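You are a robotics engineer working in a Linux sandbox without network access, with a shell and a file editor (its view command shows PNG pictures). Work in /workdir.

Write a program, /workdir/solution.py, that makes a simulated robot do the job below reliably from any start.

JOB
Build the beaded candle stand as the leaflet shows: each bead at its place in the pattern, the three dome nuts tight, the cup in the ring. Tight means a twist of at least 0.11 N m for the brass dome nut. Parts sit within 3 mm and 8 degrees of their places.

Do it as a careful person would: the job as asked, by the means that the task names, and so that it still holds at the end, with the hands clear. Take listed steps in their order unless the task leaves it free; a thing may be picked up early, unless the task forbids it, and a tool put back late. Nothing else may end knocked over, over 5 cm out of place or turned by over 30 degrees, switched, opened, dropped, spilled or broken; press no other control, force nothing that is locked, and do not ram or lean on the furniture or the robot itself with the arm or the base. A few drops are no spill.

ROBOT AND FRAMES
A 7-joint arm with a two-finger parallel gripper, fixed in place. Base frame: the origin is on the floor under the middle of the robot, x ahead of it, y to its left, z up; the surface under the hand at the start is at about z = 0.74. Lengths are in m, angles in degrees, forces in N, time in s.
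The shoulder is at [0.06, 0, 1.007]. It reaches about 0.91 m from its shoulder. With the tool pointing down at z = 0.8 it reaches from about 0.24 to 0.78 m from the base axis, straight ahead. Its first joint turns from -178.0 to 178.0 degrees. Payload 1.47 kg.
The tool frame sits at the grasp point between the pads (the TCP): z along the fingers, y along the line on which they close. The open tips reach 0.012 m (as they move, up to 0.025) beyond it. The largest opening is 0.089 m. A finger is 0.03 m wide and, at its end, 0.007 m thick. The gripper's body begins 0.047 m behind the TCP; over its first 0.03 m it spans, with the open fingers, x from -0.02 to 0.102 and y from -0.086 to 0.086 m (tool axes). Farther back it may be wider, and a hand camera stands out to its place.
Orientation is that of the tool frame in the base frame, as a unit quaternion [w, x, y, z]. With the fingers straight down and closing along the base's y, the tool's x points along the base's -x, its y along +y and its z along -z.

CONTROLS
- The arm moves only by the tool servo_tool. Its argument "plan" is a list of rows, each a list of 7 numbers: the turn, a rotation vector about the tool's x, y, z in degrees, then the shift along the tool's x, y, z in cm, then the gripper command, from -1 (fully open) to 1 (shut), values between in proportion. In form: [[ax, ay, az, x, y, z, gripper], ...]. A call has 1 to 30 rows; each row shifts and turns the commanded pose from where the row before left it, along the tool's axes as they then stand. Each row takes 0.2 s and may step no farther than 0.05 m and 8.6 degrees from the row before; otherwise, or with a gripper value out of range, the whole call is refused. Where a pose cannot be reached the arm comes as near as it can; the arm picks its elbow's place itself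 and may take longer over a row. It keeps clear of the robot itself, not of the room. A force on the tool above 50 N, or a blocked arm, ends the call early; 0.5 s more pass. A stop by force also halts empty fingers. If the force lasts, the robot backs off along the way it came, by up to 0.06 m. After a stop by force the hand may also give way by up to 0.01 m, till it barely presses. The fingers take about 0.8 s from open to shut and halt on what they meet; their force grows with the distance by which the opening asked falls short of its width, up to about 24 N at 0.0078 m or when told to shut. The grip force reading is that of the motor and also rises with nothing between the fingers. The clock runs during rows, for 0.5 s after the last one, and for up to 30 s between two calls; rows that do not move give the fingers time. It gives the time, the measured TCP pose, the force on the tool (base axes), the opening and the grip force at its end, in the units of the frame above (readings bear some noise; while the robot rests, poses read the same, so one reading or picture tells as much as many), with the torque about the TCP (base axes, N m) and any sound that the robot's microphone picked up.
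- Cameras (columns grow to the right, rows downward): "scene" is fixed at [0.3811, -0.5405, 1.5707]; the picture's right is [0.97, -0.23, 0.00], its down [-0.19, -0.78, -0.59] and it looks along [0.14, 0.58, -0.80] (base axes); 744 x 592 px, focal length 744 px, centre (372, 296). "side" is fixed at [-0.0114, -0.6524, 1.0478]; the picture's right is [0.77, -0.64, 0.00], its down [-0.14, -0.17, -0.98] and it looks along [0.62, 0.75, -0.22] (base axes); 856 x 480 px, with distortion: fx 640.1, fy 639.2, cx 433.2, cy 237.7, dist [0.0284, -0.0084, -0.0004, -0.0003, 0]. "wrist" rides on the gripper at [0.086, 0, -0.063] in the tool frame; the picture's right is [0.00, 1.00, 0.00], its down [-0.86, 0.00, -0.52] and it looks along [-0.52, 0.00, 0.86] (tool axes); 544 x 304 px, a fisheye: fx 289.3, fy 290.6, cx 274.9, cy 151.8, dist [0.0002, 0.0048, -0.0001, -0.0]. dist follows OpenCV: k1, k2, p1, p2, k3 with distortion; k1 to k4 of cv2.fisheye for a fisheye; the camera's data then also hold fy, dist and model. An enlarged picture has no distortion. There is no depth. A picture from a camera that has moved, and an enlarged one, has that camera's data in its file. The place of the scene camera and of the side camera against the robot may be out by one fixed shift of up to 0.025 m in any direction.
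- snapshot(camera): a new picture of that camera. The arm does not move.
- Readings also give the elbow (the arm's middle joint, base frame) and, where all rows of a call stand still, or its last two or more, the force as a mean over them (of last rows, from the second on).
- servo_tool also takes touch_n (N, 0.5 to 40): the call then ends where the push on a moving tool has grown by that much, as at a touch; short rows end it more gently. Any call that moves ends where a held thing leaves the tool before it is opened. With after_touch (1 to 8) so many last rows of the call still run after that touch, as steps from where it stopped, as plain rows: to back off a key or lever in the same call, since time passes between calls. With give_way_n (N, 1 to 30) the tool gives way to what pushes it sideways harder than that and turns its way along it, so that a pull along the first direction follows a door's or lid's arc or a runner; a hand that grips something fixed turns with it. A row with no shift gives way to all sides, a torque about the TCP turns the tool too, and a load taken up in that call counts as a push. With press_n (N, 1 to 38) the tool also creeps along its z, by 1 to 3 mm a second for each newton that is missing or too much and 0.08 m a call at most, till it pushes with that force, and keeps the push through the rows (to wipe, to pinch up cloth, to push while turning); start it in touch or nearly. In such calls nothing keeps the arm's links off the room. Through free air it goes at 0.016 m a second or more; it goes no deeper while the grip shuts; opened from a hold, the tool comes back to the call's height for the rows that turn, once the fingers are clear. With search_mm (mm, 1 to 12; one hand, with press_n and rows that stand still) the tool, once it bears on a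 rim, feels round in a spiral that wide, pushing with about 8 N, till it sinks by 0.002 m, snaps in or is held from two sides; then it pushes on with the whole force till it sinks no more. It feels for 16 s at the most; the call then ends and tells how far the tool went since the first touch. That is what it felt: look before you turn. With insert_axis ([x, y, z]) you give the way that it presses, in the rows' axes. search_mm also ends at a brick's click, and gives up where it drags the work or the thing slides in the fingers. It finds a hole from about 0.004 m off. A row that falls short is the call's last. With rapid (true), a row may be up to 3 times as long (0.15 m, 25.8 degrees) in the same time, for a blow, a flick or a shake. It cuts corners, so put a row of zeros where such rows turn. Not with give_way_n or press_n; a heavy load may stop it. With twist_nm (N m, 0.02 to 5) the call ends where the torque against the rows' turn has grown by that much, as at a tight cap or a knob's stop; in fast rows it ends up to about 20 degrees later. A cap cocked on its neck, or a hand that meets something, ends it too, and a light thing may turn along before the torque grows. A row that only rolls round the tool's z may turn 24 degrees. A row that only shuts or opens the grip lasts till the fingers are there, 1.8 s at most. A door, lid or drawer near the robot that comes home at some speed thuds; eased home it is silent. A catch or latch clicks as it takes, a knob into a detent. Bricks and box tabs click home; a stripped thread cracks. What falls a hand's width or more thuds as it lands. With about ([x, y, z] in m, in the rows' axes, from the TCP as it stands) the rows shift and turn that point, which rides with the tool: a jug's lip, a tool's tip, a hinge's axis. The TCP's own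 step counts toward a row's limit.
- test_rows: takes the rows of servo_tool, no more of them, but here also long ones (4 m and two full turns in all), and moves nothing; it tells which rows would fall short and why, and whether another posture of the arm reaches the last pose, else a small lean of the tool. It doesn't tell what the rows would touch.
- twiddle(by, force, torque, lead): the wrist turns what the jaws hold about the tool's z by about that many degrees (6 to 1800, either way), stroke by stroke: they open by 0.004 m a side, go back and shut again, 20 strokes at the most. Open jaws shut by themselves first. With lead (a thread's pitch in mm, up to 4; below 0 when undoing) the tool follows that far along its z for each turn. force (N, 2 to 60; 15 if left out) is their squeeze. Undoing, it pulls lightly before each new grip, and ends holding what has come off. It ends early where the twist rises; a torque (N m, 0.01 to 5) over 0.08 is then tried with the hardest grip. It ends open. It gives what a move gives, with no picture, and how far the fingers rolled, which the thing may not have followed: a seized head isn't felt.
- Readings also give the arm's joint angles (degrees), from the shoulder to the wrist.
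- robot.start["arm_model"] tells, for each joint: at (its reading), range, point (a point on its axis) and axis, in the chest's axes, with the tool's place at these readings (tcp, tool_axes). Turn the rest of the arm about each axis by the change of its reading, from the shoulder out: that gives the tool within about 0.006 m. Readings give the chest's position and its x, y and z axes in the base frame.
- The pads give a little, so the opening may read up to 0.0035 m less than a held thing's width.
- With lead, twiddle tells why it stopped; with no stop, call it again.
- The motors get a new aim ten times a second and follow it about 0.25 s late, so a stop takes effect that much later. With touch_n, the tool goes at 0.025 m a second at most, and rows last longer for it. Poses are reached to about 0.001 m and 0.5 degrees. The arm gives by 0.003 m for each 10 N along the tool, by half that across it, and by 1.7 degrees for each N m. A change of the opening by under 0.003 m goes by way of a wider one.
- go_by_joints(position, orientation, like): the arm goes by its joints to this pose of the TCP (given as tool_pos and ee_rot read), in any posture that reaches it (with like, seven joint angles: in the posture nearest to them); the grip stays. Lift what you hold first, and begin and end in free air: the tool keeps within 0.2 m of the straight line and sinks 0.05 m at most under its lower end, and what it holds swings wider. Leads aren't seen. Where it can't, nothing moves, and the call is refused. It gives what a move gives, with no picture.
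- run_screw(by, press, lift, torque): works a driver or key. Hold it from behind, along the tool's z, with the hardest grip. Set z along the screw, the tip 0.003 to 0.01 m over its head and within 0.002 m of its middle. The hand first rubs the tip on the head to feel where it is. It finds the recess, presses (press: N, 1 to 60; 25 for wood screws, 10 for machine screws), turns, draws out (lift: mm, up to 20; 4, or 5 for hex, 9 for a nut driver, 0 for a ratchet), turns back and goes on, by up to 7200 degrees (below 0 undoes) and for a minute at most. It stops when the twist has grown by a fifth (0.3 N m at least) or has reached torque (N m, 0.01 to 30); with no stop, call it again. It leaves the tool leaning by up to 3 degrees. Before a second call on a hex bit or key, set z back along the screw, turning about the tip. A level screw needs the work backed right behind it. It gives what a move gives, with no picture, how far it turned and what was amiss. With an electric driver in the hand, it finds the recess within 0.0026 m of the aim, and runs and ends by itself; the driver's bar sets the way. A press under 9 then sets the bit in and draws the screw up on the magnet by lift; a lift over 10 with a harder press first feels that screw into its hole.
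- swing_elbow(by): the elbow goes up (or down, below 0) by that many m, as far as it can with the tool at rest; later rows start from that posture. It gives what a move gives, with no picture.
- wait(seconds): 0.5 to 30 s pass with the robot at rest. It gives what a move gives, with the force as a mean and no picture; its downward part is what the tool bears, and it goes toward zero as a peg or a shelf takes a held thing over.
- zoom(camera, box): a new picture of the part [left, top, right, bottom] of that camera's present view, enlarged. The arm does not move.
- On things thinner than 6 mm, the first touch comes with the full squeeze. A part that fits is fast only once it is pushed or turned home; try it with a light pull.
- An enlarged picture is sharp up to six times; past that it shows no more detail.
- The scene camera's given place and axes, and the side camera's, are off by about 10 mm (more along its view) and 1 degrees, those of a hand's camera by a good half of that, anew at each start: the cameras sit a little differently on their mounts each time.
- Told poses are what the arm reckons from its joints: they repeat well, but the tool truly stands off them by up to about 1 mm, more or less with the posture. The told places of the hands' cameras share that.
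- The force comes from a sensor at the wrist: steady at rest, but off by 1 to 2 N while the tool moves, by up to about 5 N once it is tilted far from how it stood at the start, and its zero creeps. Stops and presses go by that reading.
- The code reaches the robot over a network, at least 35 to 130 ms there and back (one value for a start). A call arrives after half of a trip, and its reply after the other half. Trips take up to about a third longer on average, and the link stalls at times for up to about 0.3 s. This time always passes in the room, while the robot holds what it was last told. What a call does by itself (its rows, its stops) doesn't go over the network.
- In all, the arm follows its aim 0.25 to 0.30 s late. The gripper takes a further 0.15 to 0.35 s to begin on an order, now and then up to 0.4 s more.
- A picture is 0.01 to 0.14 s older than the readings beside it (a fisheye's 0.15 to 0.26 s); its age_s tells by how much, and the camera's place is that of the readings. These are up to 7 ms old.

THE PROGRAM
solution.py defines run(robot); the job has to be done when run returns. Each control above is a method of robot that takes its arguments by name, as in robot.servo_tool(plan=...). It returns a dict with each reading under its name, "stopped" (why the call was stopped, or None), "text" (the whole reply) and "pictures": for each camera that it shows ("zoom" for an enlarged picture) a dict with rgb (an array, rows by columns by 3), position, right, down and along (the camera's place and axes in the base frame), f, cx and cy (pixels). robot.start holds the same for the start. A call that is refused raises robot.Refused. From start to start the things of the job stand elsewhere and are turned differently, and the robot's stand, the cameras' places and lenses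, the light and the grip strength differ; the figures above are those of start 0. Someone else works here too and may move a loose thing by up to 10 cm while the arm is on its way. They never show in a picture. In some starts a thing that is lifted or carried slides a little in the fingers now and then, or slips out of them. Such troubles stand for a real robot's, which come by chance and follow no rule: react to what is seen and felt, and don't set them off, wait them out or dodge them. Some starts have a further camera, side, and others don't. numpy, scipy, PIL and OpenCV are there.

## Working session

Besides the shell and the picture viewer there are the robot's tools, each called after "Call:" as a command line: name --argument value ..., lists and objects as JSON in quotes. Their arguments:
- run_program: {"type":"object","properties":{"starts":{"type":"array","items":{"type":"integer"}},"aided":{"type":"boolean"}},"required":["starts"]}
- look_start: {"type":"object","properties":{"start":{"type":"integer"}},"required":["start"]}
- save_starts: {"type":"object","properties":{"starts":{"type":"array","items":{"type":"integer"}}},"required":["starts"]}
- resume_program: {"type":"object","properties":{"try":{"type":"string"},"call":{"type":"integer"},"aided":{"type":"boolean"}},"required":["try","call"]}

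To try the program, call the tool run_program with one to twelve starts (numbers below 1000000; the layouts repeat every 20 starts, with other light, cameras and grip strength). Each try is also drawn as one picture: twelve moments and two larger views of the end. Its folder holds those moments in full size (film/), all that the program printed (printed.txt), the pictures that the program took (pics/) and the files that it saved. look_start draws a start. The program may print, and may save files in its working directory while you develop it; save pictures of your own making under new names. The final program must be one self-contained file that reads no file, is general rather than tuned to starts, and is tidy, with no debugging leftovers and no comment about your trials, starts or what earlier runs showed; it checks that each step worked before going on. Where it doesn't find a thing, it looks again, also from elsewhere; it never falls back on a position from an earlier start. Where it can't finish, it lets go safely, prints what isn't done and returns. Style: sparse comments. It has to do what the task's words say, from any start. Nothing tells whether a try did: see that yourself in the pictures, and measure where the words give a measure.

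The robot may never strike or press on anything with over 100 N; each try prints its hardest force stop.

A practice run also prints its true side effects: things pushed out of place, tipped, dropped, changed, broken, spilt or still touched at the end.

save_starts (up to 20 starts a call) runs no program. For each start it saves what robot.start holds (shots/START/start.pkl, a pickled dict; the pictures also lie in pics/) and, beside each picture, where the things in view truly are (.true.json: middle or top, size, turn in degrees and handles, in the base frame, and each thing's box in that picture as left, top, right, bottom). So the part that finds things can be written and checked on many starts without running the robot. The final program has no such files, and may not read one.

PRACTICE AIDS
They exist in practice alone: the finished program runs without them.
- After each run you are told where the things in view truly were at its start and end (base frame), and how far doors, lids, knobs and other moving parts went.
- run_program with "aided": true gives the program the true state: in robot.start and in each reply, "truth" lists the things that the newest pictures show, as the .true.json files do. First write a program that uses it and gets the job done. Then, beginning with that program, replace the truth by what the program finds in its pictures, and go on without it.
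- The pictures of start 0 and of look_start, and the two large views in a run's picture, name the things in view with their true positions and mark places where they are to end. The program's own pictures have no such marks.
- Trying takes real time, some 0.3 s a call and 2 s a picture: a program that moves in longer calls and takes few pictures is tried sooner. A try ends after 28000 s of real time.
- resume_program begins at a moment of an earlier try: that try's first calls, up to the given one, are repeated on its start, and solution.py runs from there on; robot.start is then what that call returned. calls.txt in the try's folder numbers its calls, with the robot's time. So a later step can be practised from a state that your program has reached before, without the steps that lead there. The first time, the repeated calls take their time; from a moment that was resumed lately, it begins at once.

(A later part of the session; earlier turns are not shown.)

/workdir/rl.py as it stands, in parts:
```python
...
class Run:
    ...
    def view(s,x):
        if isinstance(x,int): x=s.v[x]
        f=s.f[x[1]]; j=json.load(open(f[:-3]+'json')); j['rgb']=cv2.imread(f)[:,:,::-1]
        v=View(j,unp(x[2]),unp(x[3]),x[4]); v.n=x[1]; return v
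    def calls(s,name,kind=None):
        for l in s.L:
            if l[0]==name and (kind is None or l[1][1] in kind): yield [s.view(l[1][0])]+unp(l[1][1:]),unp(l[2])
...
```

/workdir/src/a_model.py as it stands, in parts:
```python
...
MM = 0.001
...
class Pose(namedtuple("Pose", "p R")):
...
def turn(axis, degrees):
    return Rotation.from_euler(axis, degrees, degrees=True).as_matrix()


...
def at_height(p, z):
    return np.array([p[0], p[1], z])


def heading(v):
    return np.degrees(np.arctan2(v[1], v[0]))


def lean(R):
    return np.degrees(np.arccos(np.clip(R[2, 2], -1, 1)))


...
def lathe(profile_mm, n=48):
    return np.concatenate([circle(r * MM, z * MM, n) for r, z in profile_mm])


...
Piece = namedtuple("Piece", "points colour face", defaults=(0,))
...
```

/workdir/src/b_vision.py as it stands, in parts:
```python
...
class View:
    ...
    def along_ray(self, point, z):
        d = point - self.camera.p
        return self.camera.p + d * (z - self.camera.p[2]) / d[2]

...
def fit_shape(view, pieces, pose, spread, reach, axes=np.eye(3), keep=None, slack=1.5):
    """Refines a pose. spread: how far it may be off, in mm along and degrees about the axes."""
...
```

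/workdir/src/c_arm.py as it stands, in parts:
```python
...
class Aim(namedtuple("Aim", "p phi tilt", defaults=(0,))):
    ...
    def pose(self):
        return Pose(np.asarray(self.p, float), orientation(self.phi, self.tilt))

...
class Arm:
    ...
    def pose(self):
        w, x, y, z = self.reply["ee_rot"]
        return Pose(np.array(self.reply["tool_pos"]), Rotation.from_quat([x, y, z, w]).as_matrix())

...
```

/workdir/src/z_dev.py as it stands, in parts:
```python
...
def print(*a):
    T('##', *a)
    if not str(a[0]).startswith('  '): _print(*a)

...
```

```bash
cd /workdir
cat > tune.py <<'E'
from rl import *
import sys
runs=[Run(n) for n in sys.argv[2:]]
def bead(col,n=48):
    def mk_(q):
        if col=='brown': prof=[(q[0],q[1]),(q[2],q[3])]
        elif col=='white': prof=[(q[0],q[1]),(q[2],q[3])]
        else: prof=[(np.sqrt(q[0]**2-(z*q[1])**2),z) for z in np.linspace(0,q[3],9)]
        P=[Piece(lathe(prof+[(r,-z) for r,z in prof],n),col)]
        P.append(Piece(lathe([(q[4],q[5])]),'hole',1))
        if col=='white': P.append(Piece(lathe([(q[2],q[3])],n),'edge',1))
        return P
    return mk_
def nut(q):
    return [Piece(lathe([(q[0],-9),(10.3,-9+q[1]),(10.3,q[2]),(q[3],3),(q[4],5),(q[5],7),(3,q[6]),(0.5,q[7])]),'gold')]
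def cup(q):
    return [Piece(lathe([(q[0],-17),(q[1],q[2]),(q[1],q[3])],72),'gold')]
M={'brown':(bead('brown'),[11.5,5.7,8.55,9,2.95,8.1],[.05,.1,.1,.1,.05,.1]),'white':(bead('white',12),[11.7,4,7.05,9,2.95,8.1],[.05,.1,.1,.1,.05,.1]),
 'nut':(nut,[10,.7,0,7.7,6.9,5.3,8.4,9],[.2]*8),'cup':(cup,[22.5,26.3,-9,17],[.2,.1,.3,.3])}
for k,c in (('red','red'),('blue','blue'),('yellow','gold')): M[k]=(bead(c),[11.5,1,0,9,2.95,8.1],[.05,.01,0,.1,.05,.1])
for kind in sys.argv[1].split(','):
    f,q,st=M[kind]; q=np.array(q,float); D=[]
    for r in runs:
        for a,o in r.calls('find_part',[kind]):
            if o and a[0].hand.p[2]<0.9 and lean(o.R)<3: D.append([a[0],Pose(a[0].along_ray(o.p,a[2][2]),o.R),(3,3,.005,.3,.3,10)])
        for a,o in r.calls('find_held',[kind]):
            if o and lean(-o.R)<4: w=a[0].hand@o; D.append([a[0],Pose(w.p,turn('z',heading(w.R[:,0]))),(3,3,3,.03,.03,10)])
        if kind=='nut' and '011' in r.d:
            for n in sorted(r.v)[-4:]: D.append([r.view(n),Pose(np.array([.579,-.0673,.869 if n==477 else .867]),np.eye(3)),(3,3,3,.03,.03,10)])
    D=D[::max(1,len(D)//14)]
    def score(q,upd=False):
        F=[fit_shape(v,f(q),p,s,1*MM,slack=1.2) for v,p,s in D]
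        if upd:
            for d,x in zip(D,F): d[1]=Pose(x.pose.p if d[2][2]>1 else at_height(x.pose.p,d[1].p[2]),turn('z',heading(x.pose.R[:,0])))
        return np.mean([x.score for x in F])
    s0=score(q,True); best=score(q,True)
    for it in range(5):
        for i in range(len(q)):
            for sg in (1,-1):
                while st[i]:
                    qq=q.copy(); qq[i]+=sg*st[i]*(1 if it<3 else .5); s=score(qq)
                    if s<=best+1e-4: break
                    q,best=qq,s
        best=score(q,True)
    print(kind,len(D),q.round(2),round(s0,3),round(best,3))
E
time python3 tune.py nut,brown,white,red,blue,yellow 009_start0 009_start10 010_start10 011_start10
```

```text
nut 6 [10.6  0.7  0.   7.7  6.7  4.9  8.4  9. ] 0.117 0.148
brown 18 [11.65  6.    8.65  9.    2.98  8.3 ] 0.44 0.59
white 9 [11.62  4.05  7.05  8.95  2.88  8.2 ] 0.966 1.002
red 11 [11.52  0.99  0.    9.05  2.95  8.35] 0.487 0.541
blue 14 [11.3   1.    0.    9.1   2.92  8.1 ] 0.522 0.622
yellow 10 [11.58  0.99  0.    9.05  2.92  8.35] 0.528 0.587
real	0m25.951s
user	0m25.682s
sys	0m0.344s
```

```bash
cd /workdir && cat build.sh && wc -l src/* && cat src/a_model.py
```

```text
#!/bin/bash
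# ./build.sh final | ./build.sh dev ['extra python']
cd /workdir
cat src/[a-e]_*.py > solution.py
if [ "$1" = dev ]; then cat src/z_dev.py >> solution.py; echo "$2" >> solution.py; fi
python3 -m py_compile solution.py && wc -l solution.py
  140 src/a_model.py
  433 src/b_vision.py
  195 src/c_arm.py
  186 src/d_plan.py
  326 src/e_job.py
  111 src/z_dev.py
 1391 total
"""Builds the beaded candle stand: beads layer by layer, ring, dome nuts, cup."""
from collections import namedtuple

import cv2
import numpy as np
from scipy.optimize import least_squares
from scipy.spatial.transform import Rotation

# The leaflet's steps 2 to 6, for the front right, front left and back rod.
PATTERN = (
    ("brown", "brown", "brown"),
    ("blue", "yellow", "red"),
    ("yellow", "red", "blue"),
    ("red", "blue", "yellow"),
    ("white", "white", "white"),
)
ROD_ANGLES = (-120, 120, 0)

MM = 0.001
UP = np.array([0.0, 0.0, 1.0])
TABLE_Z = 0.74
FELT_Z = TABLE_Z + 8 * MM
RIM_Z = TABLE_Z + 12 * MM
BASE_RADIUS, BASE_HEIGHT = 75 * MM, 19.3 * MM
ROD_CIRCLE, ROD_TOP = 52 * MM, 124.5 * MM
RING_BORE = 24 * MM
CUP_FOOT = 8 * MM


class Failure(Exception):
    """A step that could not be done."""


class Pose(namedtuple("Pose", "p R")):
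    def __call__(self, points):
        return np.asarray(points) @ self.R.T + self.p

    def __matmul__(self, other):
        return Pose(self(other.p), self.R @ other.R)

    def inverse(self):
        return Pose(-self.p @ self.R, self.R.T)

    def shifted(self, by):
        return Pose(self.p + by, self.R)


def turn(axis, degrees):
    return Rotation.from_euler(axis, degrees, degrees=True).as_matrix()


def rotation(vector):
    return cv2.Rodrigues(np.array(vector, float))[0]


def rotation_vector(R):
    return Rotation.from_matrix(R).as_rotvec()


def unit(v):
    return v / np.linalg.norm(v, axis=-1, keepdims=True)


def flat(v):
    return np.linalg.norm(np.asarray(v)[..., :2], axis=-1)


def at_height(p, z):
    return np.array([p[0], p[1], z])


def heading(v):
    return np.degrees(np.arctan2(v[1], v[0]))


def lean(R):
    return np.degrees(np.arccos(np.clip(R[2, 2], -1, 1)))


def wrap(angle, period=360):
    return (angle + period / 2) % period - period / 2


def circle(radius, z=0.0, n=48):
    a = np.arange(n) * 2 * np.pi / n
    return np.c_[radius * np.cos(a), radius * np.sin(a), np.full(n, z)]


def lathe(profile_mm, n=48):
    return np.concatenate([circle(r * MM, z * MM, n) for r, z in profile_mm])


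RODS = np.array([turn("z", a) @ [ROD_CIRCLE, 0, 0] for a in ROD_ANGLES])

# A convex piece whose outline shows as an edge. face is +-1 for a circle on a top or bottom face.
Piece = namedtuple("Piece", "points colour face", defaults=(0,))
# depth: how far below the part's middle the finger tips go.
Kind = namedtuple("Kind", "radius half depth colour pieces")


def bead_kind(colour, profile, n=48):
    body = lathe(profile + [(r, -z) for r, z in profile], n)
    pieces = [Piece(body, colour)]
    for face in (1, -1):
        pieces.append(Piece(lathe([(2.95, 8.1 * face)]), "hole", face))
        if colour == "white":
            pieces.append(Piece(lathe([(profile[-1][0], 9 * face)], n), "edge", face))
    return Kind(11.5 * MM, 9 * MM, 6.8 * MM, colour, pieces)


BALL = [(np.sqrt(11.5 ** 2 - z ** 2), z) for z in np.linspace(0, 9, 9)]
DOME = [(8 * np.cos(a), 10 - 9 + 8 * np.sin(a)) for a in np.linspace(0, 1.55, 9)]
KINDS = {
    "red": bead_kind("red", BALL),
    "blue": bead_kind("blue", BALL),
    "yellow": bead_kind("gold", BALL),
    "green": bead_kind("green", BALL),
    "brown": bead_kind("brown", [(11.5, 5.7), (8.55, 9)]),
    "white": bead_kind("white", [(11.7, 4.0), (7.05, 9)], 12),
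    "nut": Kind(10.5 * MM, 9 * MM, 6.8 * MM, "gold",
                [Piece(lathe([(10.0, -9), (10.4, -8.3), (10.4, 0)] + DOME), "gold")]),
    "cup": Kind(26.3 * MM, 17 * MM, -1 * MM, "gold",
                [Piece(lathe([(22.5, -17), (26.3, -9), (26.3, 17)], 72), "gold")]),
    "ring": Kind(66 * MM, 4 * MM, 10 * MM, "brown",
                 [Piece(lathe([(65.5, -4), (66, -3.5), (66, 3.5), (65.5, 4)], 120), "brown"),
                  Piece(circle(RING_BORE, 4 * MM), "edge", 1)]
                 + [Piece(rod + circle(3.33 * MM, 4 * MM), "hole", 1) for rod in RODS]),
}
BEADS = ("red", "blue", "yellow", "green", "brown", "white")
BASE = Piece(lathe([(74.8, 0), (74.8, 18.3), (73.8, 19.3)], 120), "grey")


def rod_piece(length, at=np.zeros(3)):
    """The free end of a rod, with its tip at the given place."""
    return Piece(at + lathe([(2.4, -length / MM), (2.48, -1.4), (1.5, 0)], 24), "gold")


def lowest_point(kind, R):
    """How far a part so turned reaches below its middle."""
    return -(KINDS[kind].pieces[0].points @ R[2]).min()
```

```bash
cd /workdir && cat src/b_vision.py
```

```text
# ---------------------------------------------------------------- pictures

TABLE_COLOUR = np.array([180.0, 170.0, 135.0])


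def ramp(x, zero, one):
    return np.clip((x - zero) / (one - zero), 0, 1)


def chroma(rgb):
    log = np.log(rgb + 6)
    return log[..., 0] - log[..., 1], log[..., 2] - log[..., 1]


def likeness(rgb, colour):
    """From 0 to 1, how well white-balanced pixels match a colour."""
    a, b = chroma(rgb)
    if colour == "red":
        return ramp(a + 1.2 * np.minimum(b, 0), 0.1, 0.5)
    if colour == "blue":
        return ramp(b, 0.05, 0.35)
    if colour == "green":
        return ramp(np.maximum(a, b), -0.08, -0.25)
    if colour == "gold":
        return ramp(b, -0.42, -0.72) * ramp(a, -0.15, -0.03)
    if colour == "brown":
        return (ramp(a, 0.09, 0.16) * ramp(a + 0.65 * b, -0.04, 0.0)
                * ramp(a + 1.2 * b, 0.18, 0.08))
    if colour == "grey":
        return ramp(b - a, -0.2, -0.13) * ramp(b - a, 0.2, 0.1)
    return ramp(np.hypot(a - 0.03, b + 0.14), 0.2, 0.12)


def contrast(inside, outside, colour):
    """From 0 to 1, how much two colours look like the sides of such a piece's edge."""
    if colour == "hole":
        return ramp(np.log((outside.max(-1) + 6) / (inside.max(-1) + 6)), 0.05, 0.45)
    if colour in ("edge", "white"):
        return ramp(np.abs(np.log((outside + 15) / (inside + 15))).max(-1), 0.02, 0.12)
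    return ramp(likeness(inside, colour) - likeness(outside, colour), 0.0, 0.7)


class View:
    """A picture of the hand camera, without distortion."""

    def __init__(self, picture, hand, mount, gain):
        self.raw = cv2.GaussianBlur(picture["rgb"].astype(np.float32), (0, 0), 0.9)
        self.f = picture["f"]
        self.centre = np.array([picture["cx"], picture["cy"]]) - 0.5
        self.size = np.array(self.raw.shape[1::-1])
        self.hand = hand
        self.adjust(mount, gain)

    def adjust(self, mount, gain):
        self.camera = self.hand @ mount
        self.rgb = self.raw * np.float32(gain)

    def project(self, points):
        c = (np.asarray(points) - self.camera.p) @ self.camera.R
        return self.centre + self.f * c[..., :2] / np.maximum(c[..., 2:], 1e-3)

    def scale(self, point):
        return self.f / ((point - self.camera.p) @ self.camera.R[:, 2])

    def contains(self, uv, margin=2):
        return ((uv > margin) & (uv < self.size - 1 - margin)).all(-1)

    def above_fingers(self, points):
        d = (points - self.camera.p) @ self.hand.R
        tip = self.hand.inverse()(self.camera.p) - [19 * MM, 0, 26 * MM]
        return d[..., 0] / d[..., 2] > tip[0] / tip[2]

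    def along_ray(self, point, z):
        d = point - self.camera.p
        return self.camera.p + d * (z - self.camera.p[2]) / d[2]

    def sample(self, uv, image=None):
        uv = np.asarray(uv, np.float32)
        grid = uv.reshape(len(uv), -1, 2)
        image = self.rgb if image is None else image
        out = cv2.remap(image, grid, None, cv2.INTER_LINEAR, borderMode=cv2.BORDER_REPLICATE)
        return out.reshape(uv.shape[:-1] + (3,))


# ---------------------------------------------------------------- fitting shapes to edges

Fit = namedtuple("Fit", "pose support score")


def outlines(view, pieces, pose, keep=None):
    """For each visible piece: its index, points on its outline and the outward normals."""
    for index, piece in enumerate(pieces):
        world = pose(piece.points)
        if piece.face and piece.face * pose.R[:, 2] @ unit(view.camera.p - world[0]) < 0.25:
            continue
        uv = view.project(world)
        hull = cv2.convexHull(uv.astype(np.float32), returnPoints=False)[:, 0]
        hull = np.r_[hull, hull[0]]
        sides = np.diff(uv[hull], axis=0)
        run = np.r_[0, np.cumsum(np.linalg.norm(sides, axis=1))]
        count = 36 if piece.colour == "hole" else 100
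        s = (np.arange(count) + 0.5) / count * run[-1]
        k = np.searchsorted(run, s) - 1
        w = ((s - run[k]) / (run[k + 1] - run[k]))[:, None]
        points = piece.points[hull[k]] * (1 - w) + piece.points[hull[k + 1]] * w
        normals = unit(sides[k][:, ::-1] * [1, -1])
        seen = view.contains(view.project(pose(points)), 5)
        if keep is not None:
            seen &= keep(pose(points))
        if seen.any():
            yield index, points[seen], normals[seen]


def find_edges(view, uv, normals, colour, reach):
    """The likeliest edge within reach pixels along each normal, and its weight."""
    side = 3
    t = np.arange(-np.ceil(reach) - side, np.ceil(reach) + side + 1)
    rgb = view.sample(uv[:, None] + t[:, None] * normals[:, None])
    weight = contrast(rgb[:, :-2 * side], rgb[:, 2 * side:], colour)
    slope = np.linalg.norm(rgb[:, side + 1:1 - side] - rgb[:, side - 1:-side - 1], axis=2)
    t = t[side:-side]
    rank = np.sqrt(slope) * (weight + 0.02) * np.exp(-0.5 * (t / reach) ** 2)
    rows, k = np.arange(len(uv)), np.clip(rank.argmax(1), 1, len(t) - 2)
    a, b, c = slope[rows, k - 1], slope[rows, k], slope[rows, k + 1]
    offset = t[k] + np.clip(0.5 * (a - c) / np.minimum(a - 2 * b + c, -1e-6), -1, 1)
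    return uv + offset[:, None] * normals, weight[rows, k]


def slide_to_match(view, pieces, pose, reach, keep=None):
    """Shifts the shape across the line of sight, by up to reach, to where it matches best."""
    scale = view.scale(pose.p)
    step = max(2.0, reach * scale / 16)
    image = cv2.GaussianBlur(view.rgb, (0, 0), step / 2)
    ticks = np.arange(-16, 17) * step
    ticks = ticks[np.abs(ticks) <= reach * scale + 1]
    shifts = np.stack(np.meshgrid(ticks, ticks), -1).reshape(-1, 2)
    total = -0.05 * (flat(shifts) / (reach * scale)) ** 2
    for index, points, normals in outlines(view, pieces, pose, keep):
        uv = view.project(pose(points))[::2] + shifts[:, None]
        across = 1.5 * step * normals[::2]
        colour = pieces[index].colour
        match = contrast(view.sample(uv - across, image), view.sample(uv + across, image), colour)
        total = total + match.mean(1)
    return pose.shifted(view.camera.R[:, :2] @ shifts[total.argmax()] / scale)


def fit_shape(view, pieces, pose, spread, reach, axes=np.eye(3), keep=None, slack=1.5):
    """Refines a pose. spread: how far it may be off, in mm along and degrees about the axes."""
    sigma = np.r_[np.array(spread[:3]) * MM, np.radians(spread[3:])]

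    def posed(x):
        x = x * sigma
        return Pose(pose.p + axes @ x[:3], rotation(axes @ x[3:]) @ pose.R)

    x = np.zeros(6)
    for span in np.geomspace(max(4.0, reach * view.scale(pose.p)), 2 * slack, 5):
        found = []
        for index, points, normals in outlines(view, pieces, posed(x), keep):
            uv = view.project(posed(x)(points))
            edges = find_edges(view, uv, normals, pieces[index].colour, span)
            found.append((np.full(len(uv), index), points, normals, *edges))
        if not found:
            return Fit(pose, np.zeros(len(pieces)), 0.0)
        owner, points, normals, edges, weight = map(np.concatenate, zip(*found))

        def misfit(x):
            return ((view.project(posed(x)(points)) - edges) * normals).sum(1)

        r = misfit(x)
        J = np.stack([(misfit(x + d) - r) / 0.01 for d in 0.01 * np.eye(6)], 1)
        for _ in range(4):
            w = weight / (1 + (r / (0.3 * span)) ** 2)
            x = x - np.linalg.solve(J.T * w @ J + np.eye(6), J.T @ (w * r) + x)
            r = misfit(x)
    good = ramp(weight, 0.1, 0.5) * np.exp(-0.5 * (r / slack) ** 2)
    support = [good[owner == i].mean() if (owner == i).any() else 0.0 for i in range(len(pieces))]
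    return Fit(posed(x), np.array(support), (good - 0.4).sum() / 100)


def gold_kind(rgb):
    """Yellow paint is purer than brass."""
    a, b = chroma(rgb)
    deep = b <= np.percentile(b, 35)
    return "yellow" if np.median(a[deep] / -b[deep]) < 0.21 else "nut"


def looks_like(view, kind, pose):
    k = KINDS[kind]
    disc = np.concatenate([circle(k.radius * share) for share in (0.55, 0.65, 0.75)])
    uv = view.project(pose.p + disc @ (pose.R if kind == "ring" else view.camera.R).T)
    uv = uv[view.contains(uv)]
    if len(uv) < 50:
        return False
    rgb = view.sample(uv)
    if likeness(rgb, k.colour).mean() < (0.8 if kind == "white" else 0.4):
        return False
    return kind not in ("yellow", "nut") or gold_kind(rgb) == kind


def fit_part(view, kind, pose, spread, reach, axes=np.eye(3), keep=None):
    """Finds a part near a pose and fits it."""
    pieces = KINDS[kind].pieces
    while reach > 3 * MM:
        pose = slide_to_match(view, pieces, pose, reach, keep)
        reach /= 3
    spins = (0, 10, 20) if kind == "white" else (0,)
    slack = max(1.5, 0.3 * MM * view.scale(pose.p)) if kind == "nut" else 1.5
    fits = [fit_shape(view, pieces, Pose(pose.p, pose.R @ turn("z", spin)), spread,
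                      0.15 * KINDS[kind].radius, axes, keep, slack) for spin in spins]
    return max(fits, key=lambda fit: fit.score)


def convincing(view, kind, fit):
    return fit.support[0] > 0.45 and looks_like(view, kind, fit.pose)


def likely_bores(view, middle):
    """Attitudes of a bead: those that put its bore on a dark spot, and those that hide it."""
    toward = unit(view.camera.p - middle)
    across = unit(np.cross(toward, view.camera.R[:, 1]))
    facing = np.array([across, np.cross(toward, across), toward]).T
    angles = [(a, tilt) for tilt in range(3, 76, 8) for a in range(0, 360, 8)]
    turns = facing @ Rotation.from_euler("ZY", angles, degrees=True).as_matrix()

    def brightness(radius):
        points = middle + circle(radius, 8.5 * MM, 12) @ turns.transpose(0, 2, 1)
        return np.log(view.sample(view.project(points)).max(-1) + 6)

    darkness = np.minimum(brightness(5 * MM) - brightness(1.8 * MM), 0.5).mean(1)
    hidden = [facing @ turn("z", a) @ turn("y", 85) for a in range(0, 180, 20)]
    return list(turns[np.argsort(-darkness)[:2]]) + hidden


def find_part(view, kind, near, reach=15 * MM):
    """The pose of a loose bead, nut or cup, upright or not, or None."""
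    best = fit_part(view, kind, Pose(near, np.eye(3)), (10, 10, 10, 0.3, 0.3, 20), reach)
    sure = best.support[0] > 0.8 if kind not in BEADS else best.support[1] > 0.6
    if kind != "cup" and not (sure and convincing(view, kind, best)):
        if kind in BEADS:
            attitudes = likely_bores(view, best.pose.p)
        else:
            attitudes = [turn("z", a) @ turn("y", tilt)
                         for tilt in (90, 135) for a in range(0, 360, 30)]
        fits = [fit_part(view, kind, Pose(best.pose.p, R), (10, 10, 10, 15, 15, 15), 4 * MM)
                for R in attitudes]
        fallen = max(fits, key=lambda fit: fit.score)
        if fallen.score > best.score + 0.08:
            best = fallen
    return right_way_up(kind, best.pose) if convincing(view, kind, best) else None


def right_way_up(kind, pose):
    """A bead is alike at both ends."""
    return Pose(pose.p, pose.R @ turn("x", 180)) if kind in BEADS and pose.R[2, 2] < 0 else pose


def find_ring(view, near):
    pieces = KINDS["ring"].pieces
    pose = slide_to_match(view, pieces[:1], Pose(near, np.eye(3)), 25 * MM)
    pose = fit_shape(view, pieces[:2], pose, (10, 10, 10, 0.5, 0.5, 0.01), 5 * MM).pose
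    brightness = view.sample(view.project(pose(circle(ROD_CIRCLE, 4 * MM, 360)))).sum(1)
    folded = np.tile(np.log(brightness + 10).reshape(3, 120).sum(0), 3)
    angle = np.convolve(folded, np.ones(5), "same")[120:240].argmin()
    pose = Pose(pose.p, pose.R @ turn("z", wrap(angle, 120)))
    fit = fit_shape(view, pieces, pose, (5, 5, 5, 2, 2, 3), 2 * MM)
    return fit.pose if fit.support[0] > 0.4 and np.median(fit.support[2:]) > 0.5 else None


def clear_of_fingers(view, gap):
    """A test of which points the fingers neither hide nor touch in the picture."""
    to_hand = view.hand.inverse()
    eye = to_hand(view.camera.p)

    def keep(points):
        points = to_hand(points)
        x, y, z = (points + np.linspace(0, 0.8, 60)[:, None, None] * (eye - points)).T
        out = np.abs(y) - gap / 2
        hidden = ((np.abs(x) < 18 * MM) & (out > -0.3 * MM) & (out < 16 * MM)
                  & (z < finger_reach(gap) + 2 * MM))
        return ~hidden.any(1)

    return keep


def find_held(view, kind, held, gap):
    """The pose in the hand of the part between the fingers, or None."""
    spread = (5, 2, 2, 3, 6, 20) if kind != "ring" else (5, 2, 3, 3, 3, 3)
    fit = fit_part(view, kind, view.hand @ held, spread, 8 * MM, view.hand.R,
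                   clear_of_fingers(view, gap))
    return view.hand.inverse() @ fit.pose if convincing(view, kind, fit) else None


def find_tip(view, near, free):
    """The tip of a rod that is bare over the given length, or None."""
    length = min(free, 30 * MM)
    pieces = [rod_piece(length)]

    def keep(points):
        return points[:, 2] > points[:, 2].max() - 0.9 * length

    pose = Pose(near, np.eye(3))
    for reach in (6 * MM, 2 * MM):
        pose = slide_to_match(view, pieces, pose, reach, keep)
    pose = Pose(view.along_ray(pose.p, near[2]), pose.R)
    fit = fit_shape(view, pieces, pose, (5, 5, 0.01, 0.5, 0.5, 0.01), 2.5 * MM, keep=keep)
    return fit.pose.p if fit.support[0] > 0.5 else None


def stand_pieces(covered):
    """The base and its rods, which are covered up to that height over the table."""
    return [BASE] + [rod_piece(ROD_TOP - covered, rod + ROD_TOP * UP) for rod in RODS]


def find_bare_stand(view, near):
    """The stand's full pose as a camera sees it whose mount is still unknown, or None."""
    pose = slide_to_match(view, [BASE], Pose(near, np.eye(3)), 35 * MM)
    pose = fit_shape(view, [BASE], pose, (15, 15, 15, 0.05, 0.05, 0.01), 8 * MM).pose
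    gold = cv2.GaussianBlur(likeness(view.rgb, "gold"), (0, 0), 5)
    gold = np.dstack([gold] * 3)
    rods = RODS[:, None] + np.linspace(BASE_HEIGHT, ROD_TOP, 20)[:, None] * UP
    turned = [Pose(pose.p, pose.R @ turn("z", a)) for a in range(-60, 60, 2)]
    pose = max(turned, key=lambda q: np.sqrt(view.sample(view.project(q(rods)), gold)).sum())
    for reach in (10 * MM, 4 * MM):
        fit = fit_shape(view, stand_pieces(BASE_HEIGHT), pose, (10, 10, 10, 2, 2, 4), reach)
        pose = fit.pose
    return pose if fit.support[0] > 0.4 and np.median(fit.support[1:]) > 0.55 else None


def solve_mount(views, poses, told):
    """The camera's true mount and the stand's place, from views of it all round."""
    marks = np.r_[RODS + BASE_HEIGHT * UP, RODS + ROD_TOP * UP]
    seen = [view.camera.inverse()(pose(marks)) for view, pose in zip(views, poses)]

    def unpack(x):
        return (Pose(told.p + x[:3], told.R @ rotation(x[3:6])),
                Pose(at_height(x[6:8], TABLE_Z), rotation(x[8] * UP)))

    def misfit(x):
        mount, stand = unpack(x)
        errors = [(view.hand @ mount)(c) - stand(marks) for view, c in zip(views, seen)]
        return np.r_[np.ravel(errors), 0.02 * x[:3], 0.02 * x[3:6]] / MM

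    guess = np.r_[np.zeros(6), poses[0].p[:2], np.radians(heading(poses[0].R[:, 0]))]
    result = least_squares(misfit, guess, x_scale=MM)
    return *unpack(result.x), np.sqrt(np.mean(result.fun ** 2)) * MM


# ---------------------------------------------------------------- maps from above

Thing = namedtuple("Thing", "kind p")


def disc(diameter):
    return cv2.getStructuringElement(cv2.MORPH_ELLIPSE, (diameter, diameter))


def spots(score, inner, outer, threshold):
    """Middles of the patches that fill a disc of the inner diameter but not the outer one."""
    band = disc(outer + 10).astype(np.float32) - np.pad(disc(outer), 5)
    core = np.pad(disc(inner), (outer + 10 - inner) // 2).astype(np.float32)
    response = cv2.filter2D(score, -1, core / core.sum() - band / band.sum())
    response = cv2.GaussianBlur(response, (0, 0), 2.5)
    peaks = (response > threshold) & (response == cv2.dilate(response, np.ones((inner, inner))))
    return np.argwhere(peaks)


class Map:
    """A view laid flat at the height of the parts, a pixel to the millimetre."""
    CORNER = np.array([0.18, -0.70, RIM_Z])
    GRID = CORNER + np.moveaxis(np.mgrid[:720, :1400, :1][..., 0], 0, -1) * MM

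    def __init__(self, view):
        self.view = view
        uv = view.project(self.GRID)
        self.valid = view.contains(uv) & view.above_fingers(self.GRID)
        self.rgb = view.sample(uv)

    def covers(self, p, radius):
        rim = at_height(p, RIM_Z) + circle(radius, n=8)
        return (self.view.contains(self.view.project(rim)) & self.view.above_fingers(rim)).all()

    def things(self):
        if not self.valid.any():
            return []
        left, top, width, height = cv2.boundingRect(self.valid.astype(np.uint8))
        window = np.s_[top:top + height, left:left + width]
        rgb, valid, grid = self.rgb[window], self.valid[window], self.GRID[window]
        found = []

        def filled(score, size):
            return cv2.morphologyEx((score * valid).astype(np.float32), cv2.MORPH_CLOSE, disc(size))

        def add(kind, cells, radius):
            for i, j in cells:
                name = kind or gold_kind(rgb[max(i - 8, 0):i + 9, max(j - 8, 0):j + 9])
                taken = any(flat(t.p - grid[i, j]) < (36 if t.kind == "cup" else 15) * MM
                            for t in found if t.kind not in ("base", "ring"))
                if self.covers(grid[i, j], radius) and not taken:
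                    found.append(Thing(name, grid[i, j]))

        gold, brown = likeness(rgb, "gold"), likeness(rgb, "brown")
        add("base", spots(filled(likeness(rgb, "grey"), 15), 141, 171, 0.7), 0.05)
        add("ring", spots(filled(brown, 15), 125, 145, 0.6), 0.05)
        add("cup", spots(filled(gold, 31), 47, 71, 0.7), 0.025)
        add(None, spots(filled(gold, 15), 17, 31, 0.55), 0.012)
        for colour in ("red", "blue", "green", "brown"):
            add(colour, spots(filled(likeness(rgb, colour), 15), 17, 31, 0.55), 0.012)
        blue = cv2.morphologyEx(np.log(rgb[..., 2] + 6), cv2.MORPH_CLOSE, disc(11))
        bright = ramp(cv2.morphologyEx(blue, cv2.MORPH_TOPHAT, disc(29)), 0.08, 0.28)
        add("white", spots(bright * filled(likeness(rgb, "white"), 3), 15, 29, 0.55), 0.014)
        return found


def find_trays(maps):
    """The felt floors of the trays, each as (pose, half sizes)."""
    felt = sum(likeness(m.rgb, "grey") * m.valid for m in maps)
    felt = felt / np.maximum(sum(m.valid.astype(int) for m in maps), 1)
    mask = cv2.morphologyEx((felt > 0.5).astype(np.uint8), cv2.MORPH_OPEN, disc(3))
    trays = []
    for contour in cv2.findContours(mask, cv2.RETR_EXTERNAL, cv2.CHAIN_APPROX_NONE)[0]:
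        cells = np.ascontiguousarray(contour[:, 0, ::-1])
        middle, size, angle = cv2.minAreaRect(cells)
        if min(size) < 120 or cv2.contourArea(cv2.convexHull(cells)) < 0.88 * size[0] * size[1]:
            continue
        R = turn("z", wrap(angle, 90))
        local = (cells - middle) @ R[:2, :2]
        low, high = (np.array([np.median(c[np.abs(c - end(c)) < 6]) for c in local.T])
                     for end in (np.min, np.max))
        centre = Map.CORNER + np.r_[middle + R[:2, :2] @ (low + high) / 2, 0] * MM
        trays.append((Pose(centre, R), ((high - low) / 2 + 1) * MM))
    return trays
```

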